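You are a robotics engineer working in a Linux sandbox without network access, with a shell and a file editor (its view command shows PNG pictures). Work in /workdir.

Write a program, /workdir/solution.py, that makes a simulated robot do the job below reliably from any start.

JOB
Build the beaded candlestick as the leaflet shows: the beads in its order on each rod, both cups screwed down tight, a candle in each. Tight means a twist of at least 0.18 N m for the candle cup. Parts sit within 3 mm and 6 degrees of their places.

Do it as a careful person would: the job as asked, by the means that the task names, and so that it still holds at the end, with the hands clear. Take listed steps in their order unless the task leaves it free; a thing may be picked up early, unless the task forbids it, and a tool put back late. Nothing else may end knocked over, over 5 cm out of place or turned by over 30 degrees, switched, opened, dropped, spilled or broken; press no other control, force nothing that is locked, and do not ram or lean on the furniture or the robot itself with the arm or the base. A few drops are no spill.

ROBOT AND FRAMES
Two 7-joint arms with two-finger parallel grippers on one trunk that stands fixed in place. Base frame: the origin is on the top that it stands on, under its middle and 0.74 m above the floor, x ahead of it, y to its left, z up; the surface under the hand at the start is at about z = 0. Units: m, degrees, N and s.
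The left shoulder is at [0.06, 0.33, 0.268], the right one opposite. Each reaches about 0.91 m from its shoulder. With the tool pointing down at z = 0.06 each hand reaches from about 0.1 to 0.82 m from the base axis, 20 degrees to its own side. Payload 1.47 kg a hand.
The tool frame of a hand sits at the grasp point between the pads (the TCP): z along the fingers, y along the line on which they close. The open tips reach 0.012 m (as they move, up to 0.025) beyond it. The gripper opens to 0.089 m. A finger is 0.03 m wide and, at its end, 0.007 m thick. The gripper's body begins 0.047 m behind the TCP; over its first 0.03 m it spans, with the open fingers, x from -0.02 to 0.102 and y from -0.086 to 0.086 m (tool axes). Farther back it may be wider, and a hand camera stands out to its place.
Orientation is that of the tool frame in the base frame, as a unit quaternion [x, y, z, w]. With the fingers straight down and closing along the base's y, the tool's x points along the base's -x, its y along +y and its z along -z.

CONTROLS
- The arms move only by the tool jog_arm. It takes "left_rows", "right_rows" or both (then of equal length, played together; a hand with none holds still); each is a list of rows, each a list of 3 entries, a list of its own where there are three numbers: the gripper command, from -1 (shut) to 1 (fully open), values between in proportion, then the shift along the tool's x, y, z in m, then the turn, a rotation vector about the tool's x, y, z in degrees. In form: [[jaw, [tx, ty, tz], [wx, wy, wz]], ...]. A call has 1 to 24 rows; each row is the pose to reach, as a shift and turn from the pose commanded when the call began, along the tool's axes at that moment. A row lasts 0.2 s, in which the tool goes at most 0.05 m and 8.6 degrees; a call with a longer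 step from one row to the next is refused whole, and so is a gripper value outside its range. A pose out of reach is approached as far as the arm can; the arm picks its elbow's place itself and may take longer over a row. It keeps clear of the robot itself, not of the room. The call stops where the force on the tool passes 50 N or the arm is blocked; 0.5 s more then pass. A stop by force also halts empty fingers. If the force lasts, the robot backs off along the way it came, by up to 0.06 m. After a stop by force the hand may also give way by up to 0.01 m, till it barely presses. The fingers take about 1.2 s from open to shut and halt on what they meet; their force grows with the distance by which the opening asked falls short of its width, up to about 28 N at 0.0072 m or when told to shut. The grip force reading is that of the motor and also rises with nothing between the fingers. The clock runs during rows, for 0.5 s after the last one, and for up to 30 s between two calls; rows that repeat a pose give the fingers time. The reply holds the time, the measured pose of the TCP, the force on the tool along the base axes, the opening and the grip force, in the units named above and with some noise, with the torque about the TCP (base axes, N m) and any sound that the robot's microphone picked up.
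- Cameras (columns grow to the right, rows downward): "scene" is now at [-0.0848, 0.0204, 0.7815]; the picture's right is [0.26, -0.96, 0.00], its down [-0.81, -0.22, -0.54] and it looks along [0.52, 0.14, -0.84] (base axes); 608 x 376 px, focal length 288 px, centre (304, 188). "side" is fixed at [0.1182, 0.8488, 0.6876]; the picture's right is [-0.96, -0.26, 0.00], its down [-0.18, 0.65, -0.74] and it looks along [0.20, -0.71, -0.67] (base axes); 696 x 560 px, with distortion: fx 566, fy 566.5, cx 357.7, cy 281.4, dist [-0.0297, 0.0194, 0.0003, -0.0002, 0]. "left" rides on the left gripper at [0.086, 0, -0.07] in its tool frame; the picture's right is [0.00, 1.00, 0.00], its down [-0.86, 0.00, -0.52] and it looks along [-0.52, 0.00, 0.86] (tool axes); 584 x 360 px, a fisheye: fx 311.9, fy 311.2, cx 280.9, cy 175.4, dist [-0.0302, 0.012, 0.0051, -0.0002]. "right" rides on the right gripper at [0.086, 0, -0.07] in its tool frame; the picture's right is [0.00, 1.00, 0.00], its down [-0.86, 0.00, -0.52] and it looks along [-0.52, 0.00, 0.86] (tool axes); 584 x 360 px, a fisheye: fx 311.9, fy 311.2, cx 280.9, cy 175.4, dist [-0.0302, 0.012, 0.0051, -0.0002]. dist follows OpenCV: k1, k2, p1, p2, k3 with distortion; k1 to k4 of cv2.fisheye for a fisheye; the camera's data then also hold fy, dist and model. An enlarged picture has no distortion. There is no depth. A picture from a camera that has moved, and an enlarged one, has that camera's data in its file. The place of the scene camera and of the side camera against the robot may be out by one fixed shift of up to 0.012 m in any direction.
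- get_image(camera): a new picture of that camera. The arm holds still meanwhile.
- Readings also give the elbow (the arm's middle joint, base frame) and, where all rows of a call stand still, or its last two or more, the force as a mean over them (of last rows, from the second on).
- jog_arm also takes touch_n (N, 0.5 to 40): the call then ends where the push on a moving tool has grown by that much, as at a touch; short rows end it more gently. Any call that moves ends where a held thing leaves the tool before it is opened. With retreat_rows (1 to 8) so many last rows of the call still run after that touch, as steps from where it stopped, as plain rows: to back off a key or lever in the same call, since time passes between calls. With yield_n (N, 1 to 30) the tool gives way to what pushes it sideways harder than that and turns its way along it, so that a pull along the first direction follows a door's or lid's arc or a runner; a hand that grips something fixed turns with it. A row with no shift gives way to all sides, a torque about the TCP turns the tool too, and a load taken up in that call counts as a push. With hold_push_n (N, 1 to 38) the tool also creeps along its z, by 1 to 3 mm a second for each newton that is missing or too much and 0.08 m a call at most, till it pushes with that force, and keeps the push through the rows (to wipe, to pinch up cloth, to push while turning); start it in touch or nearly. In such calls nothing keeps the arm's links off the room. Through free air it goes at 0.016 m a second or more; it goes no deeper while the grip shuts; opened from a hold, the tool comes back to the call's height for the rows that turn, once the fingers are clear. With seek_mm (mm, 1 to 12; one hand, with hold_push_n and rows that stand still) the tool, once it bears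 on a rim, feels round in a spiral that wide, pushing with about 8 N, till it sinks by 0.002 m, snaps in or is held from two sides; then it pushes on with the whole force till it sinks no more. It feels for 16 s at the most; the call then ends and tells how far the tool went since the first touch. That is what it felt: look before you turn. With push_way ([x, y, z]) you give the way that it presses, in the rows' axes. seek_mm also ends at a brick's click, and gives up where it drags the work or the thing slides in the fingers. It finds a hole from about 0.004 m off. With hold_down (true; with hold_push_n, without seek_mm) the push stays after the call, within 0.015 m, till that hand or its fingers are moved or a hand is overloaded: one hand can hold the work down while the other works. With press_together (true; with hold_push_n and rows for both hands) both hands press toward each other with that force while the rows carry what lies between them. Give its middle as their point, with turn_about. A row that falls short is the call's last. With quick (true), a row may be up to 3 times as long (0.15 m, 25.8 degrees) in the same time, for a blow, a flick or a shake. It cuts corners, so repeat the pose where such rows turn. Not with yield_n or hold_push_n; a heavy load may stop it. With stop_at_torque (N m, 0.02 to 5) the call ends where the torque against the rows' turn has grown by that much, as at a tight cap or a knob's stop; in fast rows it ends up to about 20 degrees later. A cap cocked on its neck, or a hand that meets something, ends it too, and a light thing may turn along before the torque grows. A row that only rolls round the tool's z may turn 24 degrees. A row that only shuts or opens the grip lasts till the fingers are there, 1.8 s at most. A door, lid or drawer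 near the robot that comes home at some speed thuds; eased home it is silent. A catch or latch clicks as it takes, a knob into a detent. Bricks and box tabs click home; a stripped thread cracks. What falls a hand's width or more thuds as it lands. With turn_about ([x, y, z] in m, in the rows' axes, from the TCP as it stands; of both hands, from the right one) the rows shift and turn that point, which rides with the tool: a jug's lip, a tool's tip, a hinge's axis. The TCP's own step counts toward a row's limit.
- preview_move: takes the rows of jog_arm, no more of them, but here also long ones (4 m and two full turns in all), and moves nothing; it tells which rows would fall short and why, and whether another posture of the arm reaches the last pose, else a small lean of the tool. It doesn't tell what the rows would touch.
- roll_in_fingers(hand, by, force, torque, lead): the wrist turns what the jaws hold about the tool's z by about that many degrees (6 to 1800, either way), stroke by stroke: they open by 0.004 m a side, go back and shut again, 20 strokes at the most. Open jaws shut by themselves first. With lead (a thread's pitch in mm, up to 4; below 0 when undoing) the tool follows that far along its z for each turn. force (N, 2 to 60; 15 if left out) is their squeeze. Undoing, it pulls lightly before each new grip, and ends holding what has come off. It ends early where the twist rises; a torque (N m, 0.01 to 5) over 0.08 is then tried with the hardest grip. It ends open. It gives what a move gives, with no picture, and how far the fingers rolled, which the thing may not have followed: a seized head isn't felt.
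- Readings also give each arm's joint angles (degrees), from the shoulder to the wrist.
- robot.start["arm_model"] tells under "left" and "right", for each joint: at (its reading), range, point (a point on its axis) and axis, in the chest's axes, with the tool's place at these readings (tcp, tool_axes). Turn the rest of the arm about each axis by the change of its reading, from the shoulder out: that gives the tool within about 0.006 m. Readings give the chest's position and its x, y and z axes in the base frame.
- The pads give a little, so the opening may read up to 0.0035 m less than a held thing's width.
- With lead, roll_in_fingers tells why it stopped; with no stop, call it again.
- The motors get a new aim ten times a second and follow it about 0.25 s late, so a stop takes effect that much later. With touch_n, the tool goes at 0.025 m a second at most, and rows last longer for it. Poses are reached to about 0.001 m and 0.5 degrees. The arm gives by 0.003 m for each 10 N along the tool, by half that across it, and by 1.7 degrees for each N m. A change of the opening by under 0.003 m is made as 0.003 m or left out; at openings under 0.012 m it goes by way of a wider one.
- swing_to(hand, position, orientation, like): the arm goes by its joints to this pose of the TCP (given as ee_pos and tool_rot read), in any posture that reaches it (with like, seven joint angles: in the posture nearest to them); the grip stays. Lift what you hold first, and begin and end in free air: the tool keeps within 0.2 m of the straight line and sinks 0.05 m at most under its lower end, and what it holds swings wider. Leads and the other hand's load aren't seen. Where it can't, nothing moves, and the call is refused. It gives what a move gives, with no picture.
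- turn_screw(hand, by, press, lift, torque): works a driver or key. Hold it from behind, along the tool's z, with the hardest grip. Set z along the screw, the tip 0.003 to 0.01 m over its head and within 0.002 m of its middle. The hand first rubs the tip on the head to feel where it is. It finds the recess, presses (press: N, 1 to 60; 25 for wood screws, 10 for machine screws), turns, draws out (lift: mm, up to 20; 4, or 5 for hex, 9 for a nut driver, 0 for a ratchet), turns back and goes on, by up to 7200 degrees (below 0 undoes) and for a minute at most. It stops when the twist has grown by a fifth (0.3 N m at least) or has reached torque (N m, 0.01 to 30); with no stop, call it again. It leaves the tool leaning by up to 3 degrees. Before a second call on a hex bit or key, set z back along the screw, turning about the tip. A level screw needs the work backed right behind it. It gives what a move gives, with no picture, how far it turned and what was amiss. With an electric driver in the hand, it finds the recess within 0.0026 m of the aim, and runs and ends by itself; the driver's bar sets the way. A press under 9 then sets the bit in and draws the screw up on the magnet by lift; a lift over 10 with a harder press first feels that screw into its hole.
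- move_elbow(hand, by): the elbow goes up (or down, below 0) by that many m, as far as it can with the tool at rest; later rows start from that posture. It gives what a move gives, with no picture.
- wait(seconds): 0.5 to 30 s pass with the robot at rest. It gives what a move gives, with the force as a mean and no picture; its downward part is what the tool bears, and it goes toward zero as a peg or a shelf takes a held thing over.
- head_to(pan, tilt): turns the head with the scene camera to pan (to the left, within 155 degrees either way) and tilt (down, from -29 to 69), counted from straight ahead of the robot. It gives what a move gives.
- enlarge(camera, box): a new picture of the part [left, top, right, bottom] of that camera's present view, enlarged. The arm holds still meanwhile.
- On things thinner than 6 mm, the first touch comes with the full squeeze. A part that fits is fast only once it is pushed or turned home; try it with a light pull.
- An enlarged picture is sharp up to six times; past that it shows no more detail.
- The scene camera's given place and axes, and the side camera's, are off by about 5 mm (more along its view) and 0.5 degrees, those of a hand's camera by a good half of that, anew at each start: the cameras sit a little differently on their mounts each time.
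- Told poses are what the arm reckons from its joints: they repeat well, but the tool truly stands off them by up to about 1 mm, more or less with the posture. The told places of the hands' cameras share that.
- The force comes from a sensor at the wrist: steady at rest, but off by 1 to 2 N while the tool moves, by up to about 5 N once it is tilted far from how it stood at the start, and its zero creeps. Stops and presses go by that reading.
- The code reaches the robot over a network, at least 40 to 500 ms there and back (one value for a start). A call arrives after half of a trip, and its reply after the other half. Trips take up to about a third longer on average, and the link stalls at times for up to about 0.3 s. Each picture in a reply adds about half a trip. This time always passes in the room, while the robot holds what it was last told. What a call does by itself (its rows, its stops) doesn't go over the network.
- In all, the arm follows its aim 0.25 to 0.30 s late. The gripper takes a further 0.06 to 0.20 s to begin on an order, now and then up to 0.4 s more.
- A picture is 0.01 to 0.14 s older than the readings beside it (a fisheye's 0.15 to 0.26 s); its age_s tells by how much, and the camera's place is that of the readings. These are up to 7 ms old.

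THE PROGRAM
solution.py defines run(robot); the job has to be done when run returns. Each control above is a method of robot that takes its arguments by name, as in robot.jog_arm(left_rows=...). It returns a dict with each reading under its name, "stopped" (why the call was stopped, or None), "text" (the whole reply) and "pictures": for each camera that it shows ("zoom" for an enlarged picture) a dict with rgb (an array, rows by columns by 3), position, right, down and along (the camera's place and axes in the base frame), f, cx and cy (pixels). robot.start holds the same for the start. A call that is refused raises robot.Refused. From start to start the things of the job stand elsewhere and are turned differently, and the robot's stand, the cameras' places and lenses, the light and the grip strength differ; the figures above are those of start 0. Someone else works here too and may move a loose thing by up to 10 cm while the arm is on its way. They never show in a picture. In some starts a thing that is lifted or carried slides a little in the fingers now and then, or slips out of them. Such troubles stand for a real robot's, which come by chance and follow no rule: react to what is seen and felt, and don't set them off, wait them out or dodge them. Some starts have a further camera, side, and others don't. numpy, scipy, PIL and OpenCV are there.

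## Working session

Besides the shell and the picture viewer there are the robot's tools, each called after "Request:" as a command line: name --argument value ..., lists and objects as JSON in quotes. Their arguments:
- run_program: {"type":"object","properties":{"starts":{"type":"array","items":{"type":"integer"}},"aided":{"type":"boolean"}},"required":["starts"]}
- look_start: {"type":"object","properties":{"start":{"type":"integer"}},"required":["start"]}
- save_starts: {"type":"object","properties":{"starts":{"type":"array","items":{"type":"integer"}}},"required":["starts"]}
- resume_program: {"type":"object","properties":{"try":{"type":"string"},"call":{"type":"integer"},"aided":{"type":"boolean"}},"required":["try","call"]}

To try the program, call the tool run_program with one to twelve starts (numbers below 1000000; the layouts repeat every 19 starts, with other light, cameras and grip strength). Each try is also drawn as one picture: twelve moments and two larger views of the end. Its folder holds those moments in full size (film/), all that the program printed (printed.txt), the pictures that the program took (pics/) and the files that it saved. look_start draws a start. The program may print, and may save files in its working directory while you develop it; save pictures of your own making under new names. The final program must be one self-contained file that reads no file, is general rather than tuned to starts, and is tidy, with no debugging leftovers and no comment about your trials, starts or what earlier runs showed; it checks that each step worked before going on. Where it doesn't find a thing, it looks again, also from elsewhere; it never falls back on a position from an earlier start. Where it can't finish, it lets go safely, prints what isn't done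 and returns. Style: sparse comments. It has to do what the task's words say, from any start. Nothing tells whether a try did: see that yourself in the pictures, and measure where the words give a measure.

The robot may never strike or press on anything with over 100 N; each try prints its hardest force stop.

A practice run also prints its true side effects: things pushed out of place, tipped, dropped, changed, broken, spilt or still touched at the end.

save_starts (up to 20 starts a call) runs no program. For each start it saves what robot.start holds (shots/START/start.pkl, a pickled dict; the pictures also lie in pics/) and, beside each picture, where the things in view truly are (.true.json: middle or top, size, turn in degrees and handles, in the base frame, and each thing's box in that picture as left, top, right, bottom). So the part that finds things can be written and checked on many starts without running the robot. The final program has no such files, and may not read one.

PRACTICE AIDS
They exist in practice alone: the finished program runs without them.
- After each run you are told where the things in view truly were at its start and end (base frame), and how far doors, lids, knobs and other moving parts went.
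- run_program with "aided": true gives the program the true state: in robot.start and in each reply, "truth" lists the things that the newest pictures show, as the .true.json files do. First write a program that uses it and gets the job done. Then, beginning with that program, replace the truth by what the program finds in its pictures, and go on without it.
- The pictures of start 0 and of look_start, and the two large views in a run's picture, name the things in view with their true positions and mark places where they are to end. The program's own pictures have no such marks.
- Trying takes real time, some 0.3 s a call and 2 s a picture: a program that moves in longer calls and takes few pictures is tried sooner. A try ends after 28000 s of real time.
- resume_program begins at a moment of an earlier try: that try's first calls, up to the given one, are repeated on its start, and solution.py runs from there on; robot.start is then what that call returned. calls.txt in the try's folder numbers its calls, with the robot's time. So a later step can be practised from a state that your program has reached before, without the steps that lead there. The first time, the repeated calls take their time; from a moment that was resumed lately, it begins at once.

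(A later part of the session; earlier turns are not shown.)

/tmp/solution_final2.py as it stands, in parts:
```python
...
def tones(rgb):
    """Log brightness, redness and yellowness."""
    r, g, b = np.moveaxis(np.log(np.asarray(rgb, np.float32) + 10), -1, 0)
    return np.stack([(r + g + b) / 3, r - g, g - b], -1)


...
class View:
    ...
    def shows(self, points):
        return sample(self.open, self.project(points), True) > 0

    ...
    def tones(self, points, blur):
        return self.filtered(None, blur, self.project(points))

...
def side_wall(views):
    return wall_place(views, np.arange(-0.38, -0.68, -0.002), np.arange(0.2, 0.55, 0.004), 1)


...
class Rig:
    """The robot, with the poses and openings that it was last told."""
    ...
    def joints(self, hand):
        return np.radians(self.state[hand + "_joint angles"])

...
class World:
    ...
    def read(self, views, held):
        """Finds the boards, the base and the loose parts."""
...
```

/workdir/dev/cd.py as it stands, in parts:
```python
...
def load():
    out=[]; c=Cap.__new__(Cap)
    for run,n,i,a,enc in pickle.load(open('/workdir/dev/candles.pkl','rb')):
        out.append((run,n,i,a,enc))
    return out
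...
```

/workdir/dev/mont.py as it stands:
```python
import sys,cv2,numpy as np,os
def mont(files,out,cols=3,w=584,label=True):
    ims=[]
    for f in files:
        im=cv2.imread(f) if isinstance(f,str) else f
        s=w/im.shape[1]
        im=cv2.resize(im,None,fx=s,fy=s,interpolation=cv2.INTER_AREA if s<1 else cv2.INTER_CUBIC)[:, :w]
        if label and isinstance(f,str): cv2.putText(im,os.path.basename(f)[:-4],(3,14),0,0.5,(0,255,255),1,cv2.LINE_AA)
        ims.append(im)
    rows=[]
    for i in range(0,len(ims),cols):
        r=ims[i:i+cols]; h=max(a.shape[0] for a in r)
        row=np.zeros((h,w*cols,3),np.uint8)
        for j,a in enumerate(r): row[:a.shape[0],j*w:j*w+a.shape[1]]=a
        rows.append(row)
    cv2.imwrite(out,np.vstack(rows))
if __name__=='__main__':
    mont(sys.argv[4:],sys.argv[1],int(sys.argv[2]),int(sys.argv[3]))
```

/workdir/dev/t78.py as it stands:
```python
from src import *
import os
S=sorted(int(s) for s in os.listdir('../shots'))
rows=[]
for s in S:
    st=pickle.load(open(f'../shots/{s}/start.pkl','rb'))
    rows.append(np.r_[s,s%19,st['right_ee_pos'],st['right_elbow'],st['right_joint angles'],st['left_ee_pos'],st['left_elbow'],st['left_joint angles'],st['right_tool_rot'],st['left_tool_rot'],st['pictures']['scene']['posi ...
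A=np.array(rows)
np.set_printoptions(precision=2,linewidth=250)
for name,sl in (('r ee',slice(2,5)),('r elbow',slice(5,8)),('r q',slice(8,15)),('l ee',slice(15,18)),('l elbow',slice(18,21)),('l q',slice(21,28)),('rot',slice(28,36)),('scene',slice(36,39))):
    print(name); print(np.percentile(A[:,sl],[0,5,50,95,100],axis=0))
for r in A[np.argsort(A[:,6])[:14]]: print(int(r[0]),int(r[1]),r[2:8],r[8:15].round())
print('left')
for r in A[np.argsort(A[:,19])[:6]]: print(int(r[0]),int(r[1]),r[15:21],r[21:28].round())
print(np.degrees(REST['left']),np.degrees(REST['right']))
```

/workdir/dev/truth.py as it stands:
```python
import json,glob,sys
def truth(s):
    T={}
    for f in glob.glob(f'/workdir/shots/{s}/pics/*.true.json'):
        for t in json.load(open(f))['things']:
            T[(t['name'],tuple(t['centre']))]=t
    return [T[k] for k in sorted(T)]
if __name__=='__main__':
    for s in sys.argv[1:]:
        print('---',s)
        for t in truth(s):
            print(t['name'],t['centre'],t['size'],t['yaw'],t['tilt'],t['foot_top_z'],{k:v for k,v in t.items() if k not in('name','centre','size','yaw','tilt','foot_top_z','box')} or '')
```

```bash
cd /workdir/dev; export OMP_NUM_THREADS=1 OPENBLAS_NUM_THREADS=1; cat >> t78.py <<'E'
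print('unusual')
for r in A[np.argsort(A[:,8])[:16]]: print(int(r[0]),int(r[1]),r[2:8],r[8:15].round())
ims=[]
for s in [116]+[int(a) for a in A[np.argsort(A[:,8])[:7],0] if a!=116][:5]:
    for c in ('scene','right'):
        im=cv2.resize(cv2.imread(f'../shots/{s}/pics/000_{c}.png'),(456,282)); cv2.putText(im,str(s),(3,14),0,0.5,(0,0,255)); ims.append(im)
cv2.imwrite('../view/m.png',np.vstack([np.hstack(ims[i:i+4]) for i in (0,4,8)]))
E
python3 t78.py | sed -n '/unusual/,$p'; cat ../shots/116/pics/000_right.json
```

```text
unusual
2063 11 [ 0.43 -0.33  0.27  0.11 -0.07  0.41] [-92. -68.  56. 125.  52. 101. 132.]
116 2 [ 0.49 -0.34  0.3   0.08 -0.21  0.54] [-77. -28.  63. 115.  25.  80. 158.]
2004 9 [ 0.42 -0.39  0.3   0.04 -0.2   0.54] [-64. -32.  43. 125.  22.  80. 151.]
18 18 [ 0.48 -0.42  0.3   0.08 -0.29  0.56] [-61. -13.  44. 115.   9.  75. 160.]
2042 9 [ 0.43 -0.4   0.31  0.04 -0.23  0.55] [-61. -27.  41. 122.  18.  80. 154.]
2075 4 [ 0.48 -0.41  0.34  0.08 -0.29  0.56] [-60. -13.  44. 108.   9.  82. 161.]
2013 18 [ 0.47 -0.39  0.32  0.07 -0.27  0.56] [-60. -17.  44. 114.  12.  79. 161.]
2024 10 [ 0.48 -0.4   0.33  0.07 -0.27  0.56] [-60. -16.  44. 112.  11.  80. 161.]
2036 3 [ 0.45 -0.34  0.3   0.04 -0.23  0.55] [-57. -27.  45. 122.  19.  78. 161.]
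2056 4 [ 0.41 -0.38  0.27  0.01 -0.21  0.54] [-55. -33.  38. 133.  21.  75. 152.]
2051 18 [ 0.49 -0.41  0.29  0.08 -0.3   0.56] [-55.  -9.  41. 115.   6.  72. 164.]
2037 4 [ 0.41 -0.33  0.29  0.01 -0.21  0.53] [-52. -34.  40. 129.  21.  79. 159.]
2023 9 [ 0.36 -0.3   0.32 -0.05 -0.18  0.5 ] [-46. -47.  34. 132.  24.  90. 159.]
2073 2 [ 0.33 -0.21  0.24 -0.06 -0.37  0.54] [  19.  -35.    5.  146.    3.   69. -158.]
2016 2 [ 0.4  -0.24  0.29 -0.01 -0.36  0.56] [  20.  -25.   -3.  131.   -2.   74. -163.]
2065 13 [ 0.4  -0.23  0.3  -0.01 -0.36  0.56] [  20.  -25.   -3.  129.   -1.   75. -163.]
{"position": [0.399, -0.3352, 0.3683], "right": [0.0012, 1.0, -0.0005], "down": [0.857, -0.0008, 0.5152], "along": [0.5152, -0.0011, -0.857], "f": 311.9, "cx": 280.9, "cy": 175.4, "fy": 311.2, "dist": [-0.0302, 0.012, 0.0051, -0.0002], "model": "fisheye", "age_s": 0.208}
```

View /workdir/view/m.png

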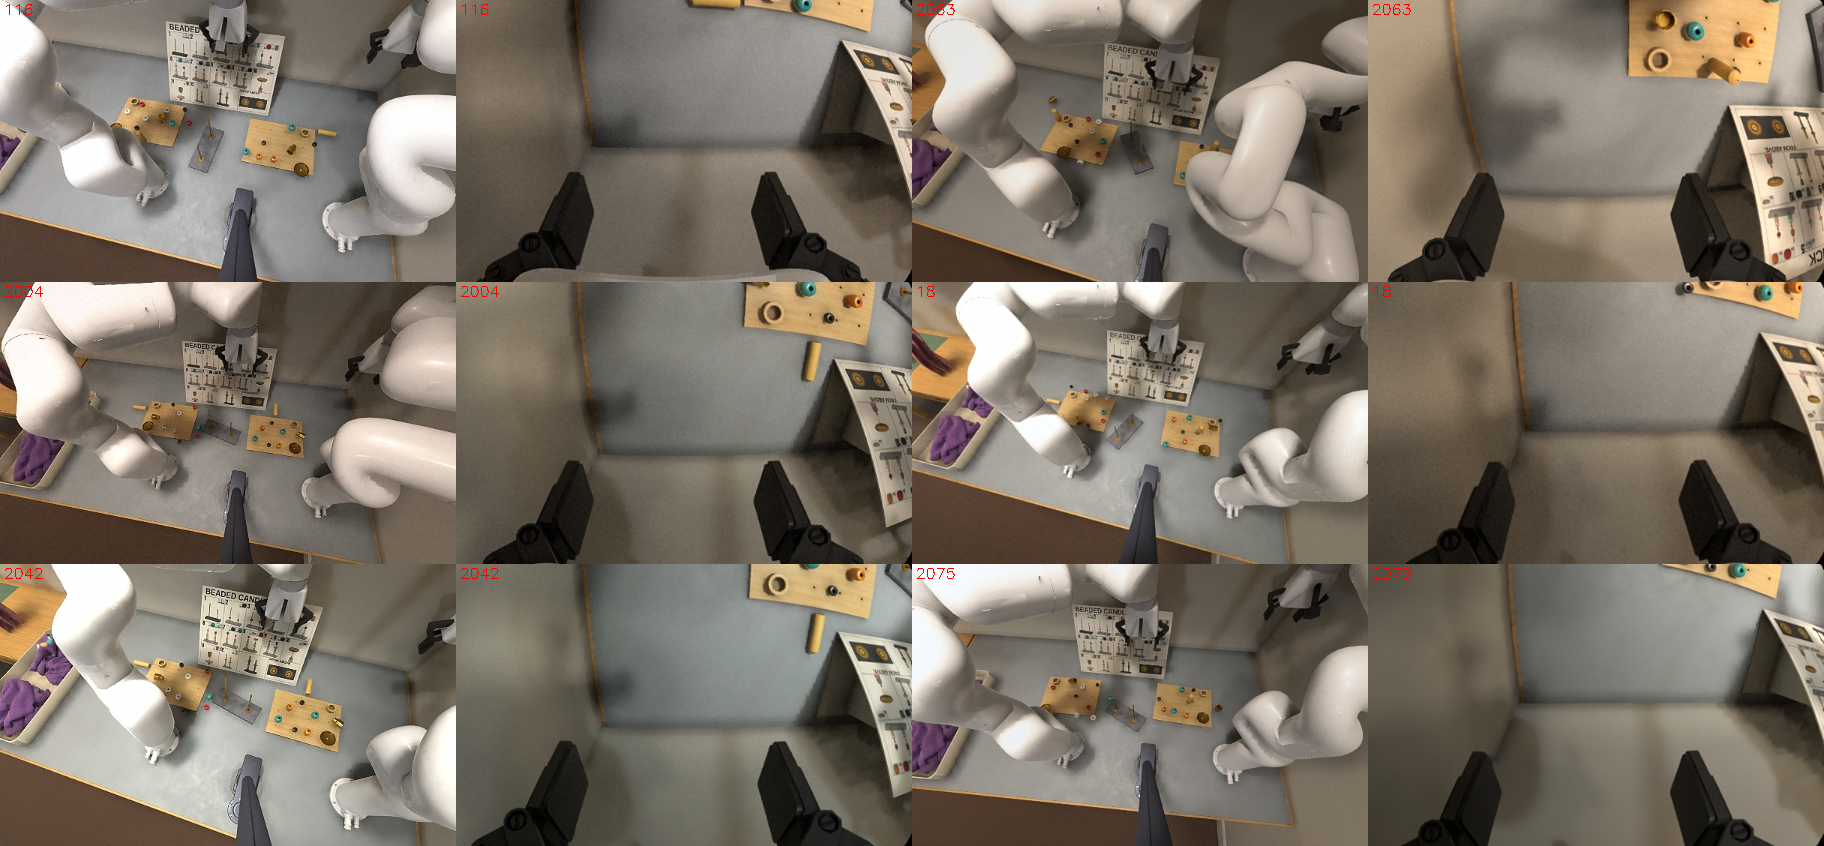

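```bash
cd /workdir/dev; export OMP_NUM_THREADS=1 OPENBLAS_NUM_THREADS=1; python3 - <<'E'
import json,glob
print([ (t['name'] if isinstance(t,dict) else t) for t in json.load(open('../shots/116/pics/000_scene.true.json'))][:30] if isinstance(json.load(open('../shots/116/pics/000_scene.true.json')),list) else json.load(open('../shots/116/pics/000_scene.true.json')).keys())
import cv2
for f in sorted(glob.glob('../runs/039_start109/pics/*_zoom.json'))[:4]: print(f,open(f).read(),cv2.imread(f[:-5]+'.png').shape)
E
sed -n 200,309p ../src/20_space.py
```

```text
dict_keys(['time_s', 'things'])
../runs/039_start109/pics/002_zoom.json {"position": [-0.0863, 0.0104, 0.7781], "right": [0.1403, -0.9901, 0.0], "down": [-0.8574, -0.1215, -0.5001], "along": [0.4951, 0.0702, -0.866], "f": 283.2, "cx": 304.0, "cy": 184.3, "age_s": 0.13} (376, 608, 3)
../runs/039_start109/pics/007_zoom.json {"position": [0.3305, -0.2803, 0.4197], "right": [0.9647, -0.2635, 0.0013], "down": [-0.2546, -0.931, 0.2616], "along": [-0.0677, -0.2527, -0.9652], "f": 355.6, "cx": 293.7, "cy": 410.7, "age_s": 0.207} (584, 584, 3)
../runs/039_start109/pics/012_zoom.json {"position": [0.361, 0.6205, 0.3793], "right": [1.0, -0.0005, -0.0033], "down": [0.0003, -0.9654, 0.2608], "along": [-0.0033, -0.2608, -0.9654], "f": 685.1, "cx": -111.6, "cy": -31.9, "age_s": 0.245} (584, 584, 3)
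../runs/039_start109/pics/013_zoom.json {"position": [0.361, 0.6205, 0.3793], "right": [1.0, -0.0005, -0.0033], "down": [0.0002, -0.9654, 0.2608], "along": [-0.0034, -0.2608, -0.9654], "f": 685.5, "cx": 694.6, "cy": -31.9, "age_s": 0.226} (584, 584, 3)
        drift = 0.09 * np.maximum(np.abs(q[:, 6]) - 2.6, 0) + 0.11 * np.maximum(q[:, 3] - 2.84, 0)
        walls = (self.room.gap(moving[..., :3]) - moving[..., 3]).min(1) - drift - 0.015
        return np.minimum.reduce([
            walls, (moving[..., 2] - moving[..., 3]).min(1) - 0.05,
            ball_gaps(moving, self.foreign) - 0.01, ball_gaps(far, self.robot), ball_gaps(far, self.tall) - 0.015,
            ball_gaps(balls[:, BALL_LINK >= 4], balls[:, BALL_LINK <= 1]),
            boxes_to_balls(origins[6], axes[6], boxes, balls[:, BALL_LINK <= 3]) - 0.014])

    def path_gaps(self, q, boxes, headroom):
        """For n postures, the gaps of the links to the room and to all else, of the hand, and of both to the headroom."""
        origins, axes = link_frames(self.hand, q)
        balls = arm_balls(self.hand, origins, axes)
        return np.column_stack([
            (self.room.gap(balls[..., :3]) - balls[..., 3]).min(1) - 0.01,
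            self.arm_gap(q, boxes) + 0.008, self.hand_gap(origins[6], axes[6], boxes),
            np.minimum(boxes_to_balls(origins[6], axes[6], boxes, headroom), ball_gaps(balls[:, BALL_LINK >= 3], headroom))])


def jacobian(hand, q):
    origins, axes = link_frames(hand, q)
    spin = np.stack([axes[k][:, :, 1 if k % 2 else 2] for k in range(7)], 1) * JOINT_SIGN[hand][:, None]
    lever = origins[6][:, None] - np.stack(origins, 1)
    return np.concatenate([np.cross(spin, lever), 0.3 * spin], 2).transpose(0, 2, 1), origins[6], axes[6]


def follow_line(space, q, p, R, boxes):
    """The posture in which a straight move of the tool to p, R ends, and the share of the way that the arm has clear."""
    _, (p0,), (R0,) = jacobian(space.hand, q)
    turn = Rotation.from_matrix(R @ R0.T).as_rotvec()
    steps = int(max(np.linalg.norm(p - p0) / 0.015, np.linalg.norm(turn) / 0.1)) + 1
    path = [q]
    for t in np.arange(1, steps + 1) / steps:
        aim = Rotation.from_rotvec(turn * t).as_matrix() @ R0
        for _ in range(2):
            (J,), (at,), (axes,) = jacobian(space.hand, q)
            error = np.r_[p0 + t * (p - p0) - at, 0.3 * Rotation.from_matrix(aim @ axes.T).as_rotvec()]
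            q = q + J.T @ np.linalg.solve(J @ J.T + 1e-5 * np.eye(6), error)
        if np.abs(error).max() > 0.003 or (q < JOINT_LOW + 0.07).any() or (q > JOINT_HIGH - 0.07).any():
            break
        path.append(q)
    gap = space.arm_gap(np.array(path), boxes)
    last = np.cumprod(gap > min(0.003, gap[0] - 0.001)).sum() - 1
    return path[last], last / steps


def ranked_postures(space, p, R, boxes, near):
    """A few clear and unlike postures for a tool pose with their costs, the best first."""
    q = postures(space.hand, p, R, 6.0)
    elbow = link_frames(space.hand, q)[0][2]
    behind = 30 * np.maximum(ELBOW_BACK - elbow[:, 0], 0) + 40 * np.maximum(SHOULDER_BACK - q[:, 1], 0) ** 2
    q, behind = q[elbow[:, 2] > 0.3], behind[elbow[:, 2] > 0.3]
    if not len(q):
        return q, np.zeros(0)
    slack = np.minimum(q - EASY_LOW, EASY_HIGH - q)
    agility = np.linalg.svd(jacobian(space.hand, q)[0], compute_uv=False)[:, -1]
    cost = (np.abs(q - near) @ (0.15, 0.15, 0.15, 0.1, 0.12, 0.1, 0.05) + 0.15 * np.abs(q[:, [2, 4]]).sum(1)
            + 2 * np.maximum(0.25 - slack, 0).sum(1) + np.maximum(np.abs(q[:, 6]) - 2.5, 0)
            + 20 * np.maximum(0.07 - agility, 0) + behind)
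    order = np.argsort(cost)[:60]
    order = order[agility[order] > 0.025]
    q, cost = q[order], cost[order]
    if not len(q):
        return q, cost
    gap = space.arm_gap(q, boxes)
    cost = cost + 30 * np.maximum(0.03 - gap, 0)
    order = []
    for i in np.argsort(cost):
        if gap[i] > 0.004 and len(order) < 6 and (np.abs(q[order] - q[i]).max(1) > 0.25).all():
            order.append(i)
    return q[order], cost[order]


def joint_route(space, headroom, start, goal, boxes, rng):
    """Postures from start to goal that are joined by clear straight lines of the joints, or None."""
    ends = space.path_gaps(np.array([start, goal]), boxes, headroom)

    def clear(a, b):
        q = np.linspace(a, b, int(np.abs(b - a).max() / 0.06) + 2)
        apart = np.abs(q[:, None] - (start, goal)).max(2, keepdims=True)
        need = np.minimum((ends - 0.002 + 0.03 * apart).min(1), 0.022)
        return all((space.path_gaps(q[i::4], boxes, headroom) >= need[i::4]).all() for i in range(min(4, len(q))))

    if clear(start, goal):
        return [start, goal]
    trees = [[(start, None)], [(goal, None)]]
    for attempt in range(500):
        grow, other = trees[attempt % 2], trees[1 - attempt % 2]
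        spread = min(0.25 + attempt / 120, 1.3)
        aim = np.clip(start + rng.random() * (goal - start) + rng.normal(0, spread, 7), EASY_LOW, EASY_HIGH)
        aim[1] = max(aim[1], SHOULDER_BACK - 0.0005 * max(attempt - 250, 0))
        parent = min(grow, key=lambda node: np.linalg.norm(node[0] - aim))
        aim = parent[0] + (aim - parent[0]) * min(1, 1.0 / np.abs(aim - parent[0]).max())
        origins = link_frames(space.hand, aim)[0]
        if origins[6][0, 2] > 0.55 or origins[2][0, 0] < ELBOW_BACK - 0.0001 * attempt or not clear(parent[0], aim):
            continue
        grow.append((aim, parent))
        link = min(other, key=lambda node: np.linalg.norm(node[0] - aim))
        if clear(aim, link[0]):
            route = []
            for node in (grow[-1], link) if attempt % 2 == 0 else (link, grow[-1]):
                route.reverse()
                while node:
                    route.append(node[0])
                    node = node[1]
            short = [0]
            while short[-1] < len(route) - 1:
                i = short[-1]
                short.append(next(j for j in range(len(route) - 1, i, -1) if j == i + 1 or clear(route[i], route[j])))
            return [route[i] for i in short]
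    return None
```

```bash
cd /workdir/dev; export OMP_NUM_THREADS=1 OPENBLAS_NUM_THREADS=1; cat > simlook.py <<'E'
from src import *
import os
class Fake:
    Refused=type('R',(Exception,),{})
    def __init__(self,s): self.start=pickle.load(open(f'/workdir/shots/{s}/start.pkl','rb')); self.n=0
    def head_to(self,**k): return {}
    def enlarge(self,camera,box):
        p=dict(self.start['pictures'][camera])
        if camera=='scene': return {'pictures':{'zoom':p}}
        K=np.array([[p['f'],0,p['cx']],[0,p['fy'],p['cy']],[0,0,1]]); D=np.array(p['dist'],float)
        l,t,r,b=box
        e=cv2.fisheye.undistortPoints(np.array([[[l,(t+b)/2],[r,(t+b)/2],[(l+r)/2,t],[(l+r)/2,b]]],float),K,D)[0]
        w,h=e[1,0]-e[0,0],e[3,1]-e[2,1]; f=584/max(w,h); size=(int(w*f),int(h*f))
        N=np.array([[f,0,-e[0,0]*f],[0,f,-e[2,1]*f],[0,0,1]])
        m=cv2.fisheye.initUndistortRectifyMap(K,D,np.eye(3),N,size,cv2.CV_32FC1)
        p.update(rgb=cv2.remap(np.ascontiguousarray(p['rgb']),m[0],m[1],cv2.INTER_LINEAR,borderMode=cv2.BORDER_REPLICATE),f=f,cx=N[0,2],cy=N[1,2])
        return {'pictures':{'zoom':p}}
STARTS=sorted(int(s) for s in os.listdir('/workdir/shots'))
E
cat > t79.py <<'E'
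from simlook import *
def prof(views,across,along,axis):
    points=np.zeros((len(across),len(along),3)); points[...,axis],points[...,1-axis]=across[:,None],along
    values=np.hstack([np.where(v.shows(points),v.tones(points,1.0)[...,1:].sum(-1),np.nan) for v in views])
    known=np.isfinite(values).sum(1)>8
    tone=np.full(len(across),np.nan); tone[known]=np.nanmedian(values[known],1)
    rise=np.nan_to_num(np.convolve(tone,np.repeat([1,-1],10)/10,'valid')); k=rise.argmax()
    r2=rise.copy(); r2[max(k-12,0):k+13]=0
    return across[k+10],rise[k],r2.max(),known.mean()
out=[]
for s in STARTS:
    rig=Rig(Fake(s)); sc=[rig.enlarge('scene',[0,0,1,1])]; own=[rig.enlarge('right',[20,0,380,250])]
    sa=(np.arange(-0.38,-0.68,-0.002),np.arange(0.2,0.55,0.004),1)
    a,b=prof(sc,*sa),prof(own,*sa); side=a[0] if a[1]>b[1] else b[0]
    ba=(np.arange(0.5,0.86,0.002),np.r_[side+0.05:side+0.36:0.004,0.56:0.72:0.004],0)
    c,d=prof(sc,*ba),prof(own,*ba)
    out.append((s%19,s,rig.joints('right')[0]<0,side_wall(sc) or 0,*a,*b,*c,*d))
for o in sorted(out): print('%2d %4d %d old %.3f | sc %.3f %.2f %.2f %.1f | own %.3f %.2f %.2f %.1f | back %.3f %.2f %.2f %.1f | %.3f %.2f %.2f %.1f'.replace('0.','.')%o)
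E
python3 t79.py | sed 's/0\././g'
```

```text
 0    0 0 old -.520 | sc -.520 .33 .01 1.0 | own -.526 .35 .01 1.0 | back .736 .07 .02 1.0 | .656 .00 .00 .5
 0 2014 0 old -.514 | sc -.514 .33 .01 1.0 | own -.534 .38 .01 1.0 | back .746 .09 .01 1.0 | .580 .00 .00 .5
 0 2033 0 old -.528 | sc -.528 .35 .01 1.0 | own -.528 .38 .01 1.0 | back .744 .09 .01 1.0 | .608 .00 .00 .5
 0 2052 0 old -.548 | sc -.548 .33 .00 1.0 | own -.524 .35 .01 1.0 | back .746 .07 .01 1.0 | .650 .00 .00 .5
 0 2071 0 old -.536 | sc -.536 .33 .00 1.0 | own -.530 .34 .01 .9 | back .724 .08 .02 1.0 | .520 .01 .00 .5
 1    1 0 old -.494 | sc -.494 .33 .01 1.0 | own -.478 .34 .01 1.0 | back .648 .08 .01 1.0 | .638 .10 .00 .5
 1 2015 0 old -.462 | sc -.462 .34 .01 1.0 | own -.478 .34 .01 .9 | back .660 .07 .01 1.0 | .640 .10 .01 .5
 1 2034 0 old -.482 | sc -.482 .32 .00 1.0 | own -.478 .35 .01 1.0 | back .652 .07 .01 1.0 | .640 .10 .01 .6
 1 2053 0 old -.464 | sc -.464 .32 .01 1.0 | own -.482 .33 .01 1.0 | back .648 .07 .02 1.0 | .646 .11 .00 .5
 1 2072 0 old -.482 | sc -.482 .34 .01 1.0 | own -.476 .35 .02 .9 | back .664 .07 .01 1.0 | .638 .05 .00 .4
 2    2 0 old -.466 | sc -.466 .33 .00 1.0 | own -.484 .35 .01 1.0 | back .650 .07 .01 1.0 | .650 .10 .01 .6
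 2  116 1 old .000 | sc -.400 .00 .00 .1 | own -.482 .39 .01 1.0 | back .656 .10 .00 1.0 | .642 .11 .01 .7
 2 2016 0 old -.482 | sc -.482 .34 .01 1.0 | own -.484 .35 .01 1.0 | back .678 .09 .01 1.0 | .648 .11 .00 .5
 2 2035 0 old -.488 | sc -.488 .32 .00 1.0 | own -.482 .35 .01 1.0 | back .656 .08 .01 1.0 | .652 .11 .00 .5
 2 2054 0 old -.476 | sc -.476 .33 .00 1.0 | own -.486 .34 .01 .8 | back .644 .07 .01 1.0 | .644 .10 .00 .5
 2 2073 0 old -.474 | sc -.474 .33 .01 1.0 | own -.486 .36 .01 1.0 | back .656 .07 .01 1.0 | .540 .00 .00 .2
 3    3 0 old -.536 | sc -.536 .34 .01 1.0 | own -.534 .35 .01 1.0 | back .710 .10 .01 1.0 | .562 .00 .00 .5
 3 2017 0 old -.526 | sc -.526 .31 .00 1.0 | own -.536 .35 .01 1.0 | back .712 .08 .02 1.0 | .702 .12 .00 .7
 3 2036 1 old -.544 | sc -.544 .35 .02 .8 | own -.532 .34 .01 1.0 | back .696 .09 .02 1.0 | .700 .11 .00 .7
 3 2055 0 old -.524 | sc -.524 .33 .00 1.0 | own -.538 .34 .01 1.0 | back .712 .09 .02 1.0 | .656 .00 .00 .5
 3 2074 0 old -.532 | sc -.532 .32 .01 1.0 | own -.530 .36 .01 1.0 | back .700 .09 .01 1.0 | .520 .00 .00 .5
 4    4 0 old -.550 | sc -.550 .28 .01 1.0 | own -.532 .34 .01 1.0 | back .694 .07 .03 1.0 | .520 .00 .00 .1
 4 2018 0 old -.528 | sc -.528 .31 .01 1.0 | own -.536 .35 .01 1.0 | back .658 .08 .01 1.0 | .644 .11 .00 .6
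 4 2037 1 old -.546 | sc -.546 .31 .02 1.0 | own -.534 .33 .02 1.0 | back .654 .08 .01 1.0 | .646 .10 .00 .5
 4 2056 1 old -.530 | sc -.530 .29 .01 1.0 | own -.530 .36 .01 1.0 | back .642 .08 .02 1.0 | .644 .08 .00 .5
 4 2075 1 old -.542 | sc -.542 .29 .01 1.0 | own -.536 .37 .01 1.0 | back .650 .09 .01 1.0 | .654 .11 .00 .9
 5    5 0 old -.520 | sc -.520 .33 .01 1.0 | own -.534 .36 .01 1.0 | back .594 .09 .01 1.0 | .594 .11 .00 .5
 5 2000 0 old -.540 | sc -.540 .32 .01 1.0 | own -.528 .33 .01 1.0 | back .620 .09 .00 1.0 | .592 .10 .00 .5
 5 2019 0 old -.540 | sc -.540 .32 .01 1.0 | own -.534 .34 .01 1.0 | back .598 .08 .01 1.0 | .594 .10 .00 .6
 5 2038 0 old -.536 | sc -.536 .32 .01 1.0 | own -.534 .34 .01 1.0 | back .610 .09 .00 1.0 | .602 .11 .00 .5
 5 2057 0 old -.526 | sc -.526 .32 .01 1.0 | own -.528 .34 .01 1.0 | back .626 .07 .01 1.0 | .590 .09 .00 .5
 5 2076 0 old -.530 | sc -.530 .31 .01 1.0 | own -.534 .35 .01 1.0 | back .600 .08 .01 1.0 | .594 .09 .01 .6
 6    6 0 old -.478 | sc -.478 .33 .00 1.0 | own -.482 .34 .01 1.0 | back .650 .06 .02 1.0 | .638 .10 .00 .5
 6 2001 0 old -.486 | sc -.486 .34 .00 1.0 | own -.480 .36 .01 1.0 | back .638 .08 .01 1.0 | .644 .11 .00 .6
 6 2020 0 old -.466 | sc -.466 .34 .00 1.0 | own -.480 .33 .01 1.0 | back .644 .09 .00 1.0 | .646 .10 .00 .5
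 6 2039 0 old -.478 | sc -.478 .33 .00 1.0 | own -.480 .35 .01 .7 | back .646 .07 .01 1.0 | .650 .10 .00 .5
 6 2058 0 old -.496 | sc -.496 .34 .00 .8 | own -.476 .34 .01 .9 | back .640 .08 .01 1.0 | .642 .10 .01 .6
 6 2077 0 old -.482 | sc -.482 .34 .00 1.0 | own -.484 .34 .00 .8 | back .664 .08 .01 1.0 | .644 .11 .01 .6
 7    7 0 old -.486 | sc -.486 .34 .01 1.0 | own -.484 .34 .00 .8 | back .616 .07 .01 1.0 | .598 .09 .01 .6
 7 2002 0 old -.476 | sc -.476 .32 .01 1.0 | own -.486 .35 .00 .6 | back .594 .07 .01 1.0 | .600 .08 .01 .5
 7 2021 0 old -.474 | sc -.474 .32 .01 1.0 | own -.484 .35 .00 1.0 | back .602 .07 .01 1.0 | .598 .10 .01 .6
 7 2040 0 old -.482 | sc -.482 .33 .00 1.0 | own -.486 .35 .01 1.0 | back .612 .08 .00 1.0 | .594 .09 .00 .6
 7 2059 0 old -.476 | sc -.476 .32 .00 1.0 | own -.478 .33 .01 .8 | back .606 .07 .00 1.0 | .600 .08 .00 .5
 7 2078 0 old -.466 | sc -.466 .34 .01 .9 | own -.480 .34 .01 .9 | back .598 .07 .00 1.0 | .596 .10 .00 .4
 8    8 0 old -.492 | sc -.492 .34 .00 1.0 | own -.480 .34 .01 .7 | back .742 .07 .01 1.0 | .522 .00 .00 .5
 8 2003 0 old -.474 | sc -.474 .34 .00 1.0 | own -.480 .34 .00 .8 | back .754 .06 .01 1.0 | .644 .00 .00 .5
 8 2022 0 old -.478 | sc -.478 .31 .00 1.0 | own -.486 .34 .00 .9 | back .738 .06 .02 1.0 | .664 .00 .00 .5
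 8 2041 0 old -.474 | sc -.474 .35 .01 1.0 | own -.478 .35 .01 1.0 | back .746 .06 .01 1.0 | .656 .00 .00 .5
 8 2060 0 old -.484 | sc -.484 .32 .01 1.0 | own -.482 .34 .00 .9 | back .750 .06 .01 1.0 | .668 .00 .00 .5
 8 2079 0 old -.486 | sc -.486 .35 .00 1.0 | own -.482 .34 .00 .6 | back .752 .06 .01 1.0 | .646 .00 .00 .5
 9    9 0 old -.528 | sc -.528 .30 .01 1.0 | own -.534 .35 .01 1.0 | back .662 .09 .01 1.0 | .644 .11 .00 .6
 9 2004 1 old .000 | sc -.488 .01 .01 .4 | own -.532 .36 .01 1.0 | back .646 .09 .01 1.0 | .646 .11 .00 .6
 9 2023 1 old -.534 | sc -.534 .11 .02 .8 | own -.534 .36 .01 1.0 | back .652 .09 .02 1.0 | .640 .07 .00 .4
 9 2042 1 old .000 | sc -.452 .00 .00 .5 | own -.534 .36 .01 1.0 | back .664 .10 .01 1.0 | .642 .11 .00 .7
 9 2061 0 old -.532 | sc -.532 .34 .01 1.0 | own -.524 .36 .01 1.0 | back .632 .10 .01 1.0 | .644 .11 .00 .5
10   10 0 old -.518 | sc -.518 .30 .01 1.0 | own -.532 .34 .01 1.0 | back .608 .07 .01 1.0 | .594 .09 .01 .5
10 2005 0 old -.536 | sc -.536 .32 .01 1.0 | own -.528 .35 .01 1.0 | back .602 .08 .02 1.0 | .596 .10 .01 .5
10 2024 1 old -.530 | sc -.530 .31 .01 .9 | own -.532 .36 .01 1.0 | back .608 .10 .01 1.0 | .596 .12 .00 .8
10 2043 0 old -.514 | sc -.514 .33 .01 1.0 | own -.532 .35 .01 1.0 | back .600 .09 .01 1.0 | .596 .11 .00 .5
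10 2062 0 old -.526 | sc -.526 .33 .01 1.0 | own -.534 .33 .01 1.0 | back .600 .08 .00 1.0 | .600 .09 .00 .5
11   11 0 old -.536 | sc -.536 .30 .00 1.0 | own -.536 .33 .01 1.0 | back .692 .12 .00 1.0 | .692 .11 .00 .6
11 2006 0 old -.534 | sc -.534 .32 .01 1.0 | own -.530 .34 .01 1.0 | back .700 .09 .01 1.0 | .586 .00 .00 .5
11 2025 0 old -.550 | sc -.550 .33 .00 1.0 | own -.536 .34 .01 1.0 | back .702 .07 .01 1.0 | .652 .00 .00 .5
11 2044 0 old -.536 | sc -.536 .29 .01 1.0 | own -.530 .33 .01 1.0 | back .732 .06 .02 1.0 | .642 .00 .00 .4
11 2063 1 old -.524 | sc -.524 .34 .02 1.0 | own -.530 .35 .01 1.0 | back .698 .07 .01 1.0 | .668 .00 .00 .5
12   12 0 old -.482 | sc -.482 .34 .01 1.0 | own -.480 .35 .01 1.0 | back .678 .09 .01 1.0 | .690 .07 .00 .6
12 2007 0 old -.482 | sc -.482 .32 .01 1.0 | own -.478 .35 .01 1.0 | back .706 .08 .02 1.0 | .684 .06 .00 .6
12 2026 0 old -.476 | sc -.476 .33 .01 1.0 | own -.478 .34 .02 1.0 | back .712 .08 .01 1.0 | .572 .00 .00 .4
12 2045 0 old -.482 | sc -.482 .37 .01 .6 | own -.476 .34 .01 1.0 | back .688 .07 .02 1.0 | .664 .00 .00 .5
12 2064 0 old -.470 | sc -.470 .31 .00 1.0 | own -.486 .34 .01 1.0 | back .696 .07 .02 1.0 | .672 .00 .00 .5
13   13 0 old -.474 | sc -.474 .32 .00 1.0 | own -.480 .34 .01 .8 | back .638 .07 .01 1.0 | .644 .10 .01 .6
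13 2008 0 old -.470 | sc -.470 .33 .01 1.0 | own -.484 .35 .01 1.0 | back .648 .08 .01 1.0 | .644 .07 .00 .5
13 2027 0 old -.464 | sc -.464 .30 .00 1.0 | own -.478 .34 .00 .8 | back .646 .06 .01 1.0 | .634 .07 .00 .4
13 2046 0 old -.492 | sc -.492 .33 .00 1.0 | own -.482 .35 .00 1.0 | back .654 .08 .01 1.0 | .642 .10 .00 .6
13 2065 0 old -.486 | sc -.486 .35 .01 1.0 | own -.478 .35 .01 1.0 | back .646 .10 .01 1.0 | .646 .11 .00 .5
14   14 0 old -.464 | sc -.464 .32 .00 1.0 | own -.484 .35 .00 1.0 | back .644 .08 .02 1.0 | .646 .12 .01 .6
14 2009 0 old -.500 | sc -.500 .32 .01 1.0 | own -.484 .34 .01 .8 | back .650 .06 .01 1.0 | .644 .10 .00 .5
14 2028 0 old -.470 | sc -.470 .32 .00 1.0 | own -.482 .35 .01 1.0 | back .648 .08 .02 1.0 | .644 .12 .00 .5
14 2047 0 old -.490 | sc -.490 .35 .00 1.0 | own -.478 .35 .01 1.0 | back .668 .08 .01 1.0 | .646 .11 .00 .6
14 2066 0 old -.474 | sc -.474 .32 .01 1.0 | own -.486 .35 .01 1.0 | back .650 .09 .01 1.0 | .646 .11 .00 .5
15   15 0 old -.472 | sc -.472 .33 .00 1.0 | own -.478 .34 .01 .9 | back .650 .07 .00 1.0 | .644 .09 .00 .5
15 2010 0 old -.478 | sc -.478 .34 .02 1.0 | own -.480 .34 .01 .9 | back .646 .09 .00 1.0 | .644 .10 .00 .5
15 2029 0 old -.482 | sc -.482 .33 .01 1.0 | own -.476 .33 .01 1.0 | back .646 .09 .01 1.0 | .642 .11 .00 .5
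15 2048 0 old -.470 | sc -.470 .31 .00 1.0 | own -.480 .33 .01 1.0 | back .654 .07 .01 1.0 | .644 .11 .00 .6
15 2067 0 old -.470 | sc -.470 .32 .01 1.0 | own -.486 .35 .01 1.0 | back .656 .07 .01 1.0 | .648 .10 .00 .5
16   16 0 old -.456 | sc -.456 .36 .01 1.0 | own -.474 .36 .01 .7 | back .588 .06 .01 1.0 | .592 .09 .00 .5
16 2011 0 old -.492 | sc -.492 .35 .01 1.0 | own -.478 .34 .00 .7 | back .590 .07 .01 1.0 | .592 .10 .01 .5
16 2030 0 old -.478 | sc -.478 .35 .00 .5 | own -.484 .33 .01 1.0 | back .588 .08 .01 1.0 | .598 .09 .01 .5
16 2049 0 old -.476 | sc -.476 .32 .00 1.0 | own -.478 .34 .00 .9 | back .594 .07 .01 1.0 | .596 .09 .01 .6
16 2068 0 old -.488 | sc -.488 .35 .00 .8 | own -.478 .34 .01 .8 | back .590 .08 .00 1.0 | .592 .08 .00 .5
17   17 0 old -.482 | sc -.482 .34 .00 1.0 | own -.486 .34 .01 1.0 | back .680 .08 .02 1.0 | .682 .03 .00 .6
17 2012 0 old -.472 | sc -.472 .33 .01 1.0 | own -.478 .35 .01 1.0 | back .698 .08 .01 1.0 | .564 .00 .00 .5
17 2031 0 old -.466 | sc -.466 .33 .00 1.0 | own -.482 .34 .01 1.0 | back .700 .07 .01 1.0 | .634 .00 .00 .5
17 2050 0 old -.474 | sc -.474 .30 .00 1.0 | own -.480 .34 .01 1.0 | back .692 .07 .01 1.0 | .618 .00 .00 .4
17 2069 0 old -.476 | sc -.476 .34 .00 1.0 | own -.488 .34 .01 1.0 | back .686 .07 .02 1.0 | .656 .00 .00 .5
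18   18 1 old -.522 | sc -.522 .29 .01 1.0 | own -.528 .38 .01 1.0 | back .672 .09 .01 1.0 | .646 .11 .01 .7
18 2013 1 old -.538 | sc -.538 .30 .01 .8 | own -.532 .36 .01 1.0 | back .648 .08 .02 1.0 | .642 .12 .00 .8
18 2032 0 old -.530 | sc -.530 .34 .01 1.0 | own -.530 .36 .01 1.0 | back .654 .09 .01 1.0 | .644 .10 .00 .6
18 2051 1 old -.520 | sc -.520 .30 .01 1.0 | own -.532 .36 .01 1.0 | back .636 .08 .01 1.0 | .652 .11 .00 .7
18 2070 0 old -.532 | sc -.532 .33 .01 1.0 | own -.538 .35 .01 1.0 | back .668 .07 .02 1.0 | .632 .06 .00 .4
```

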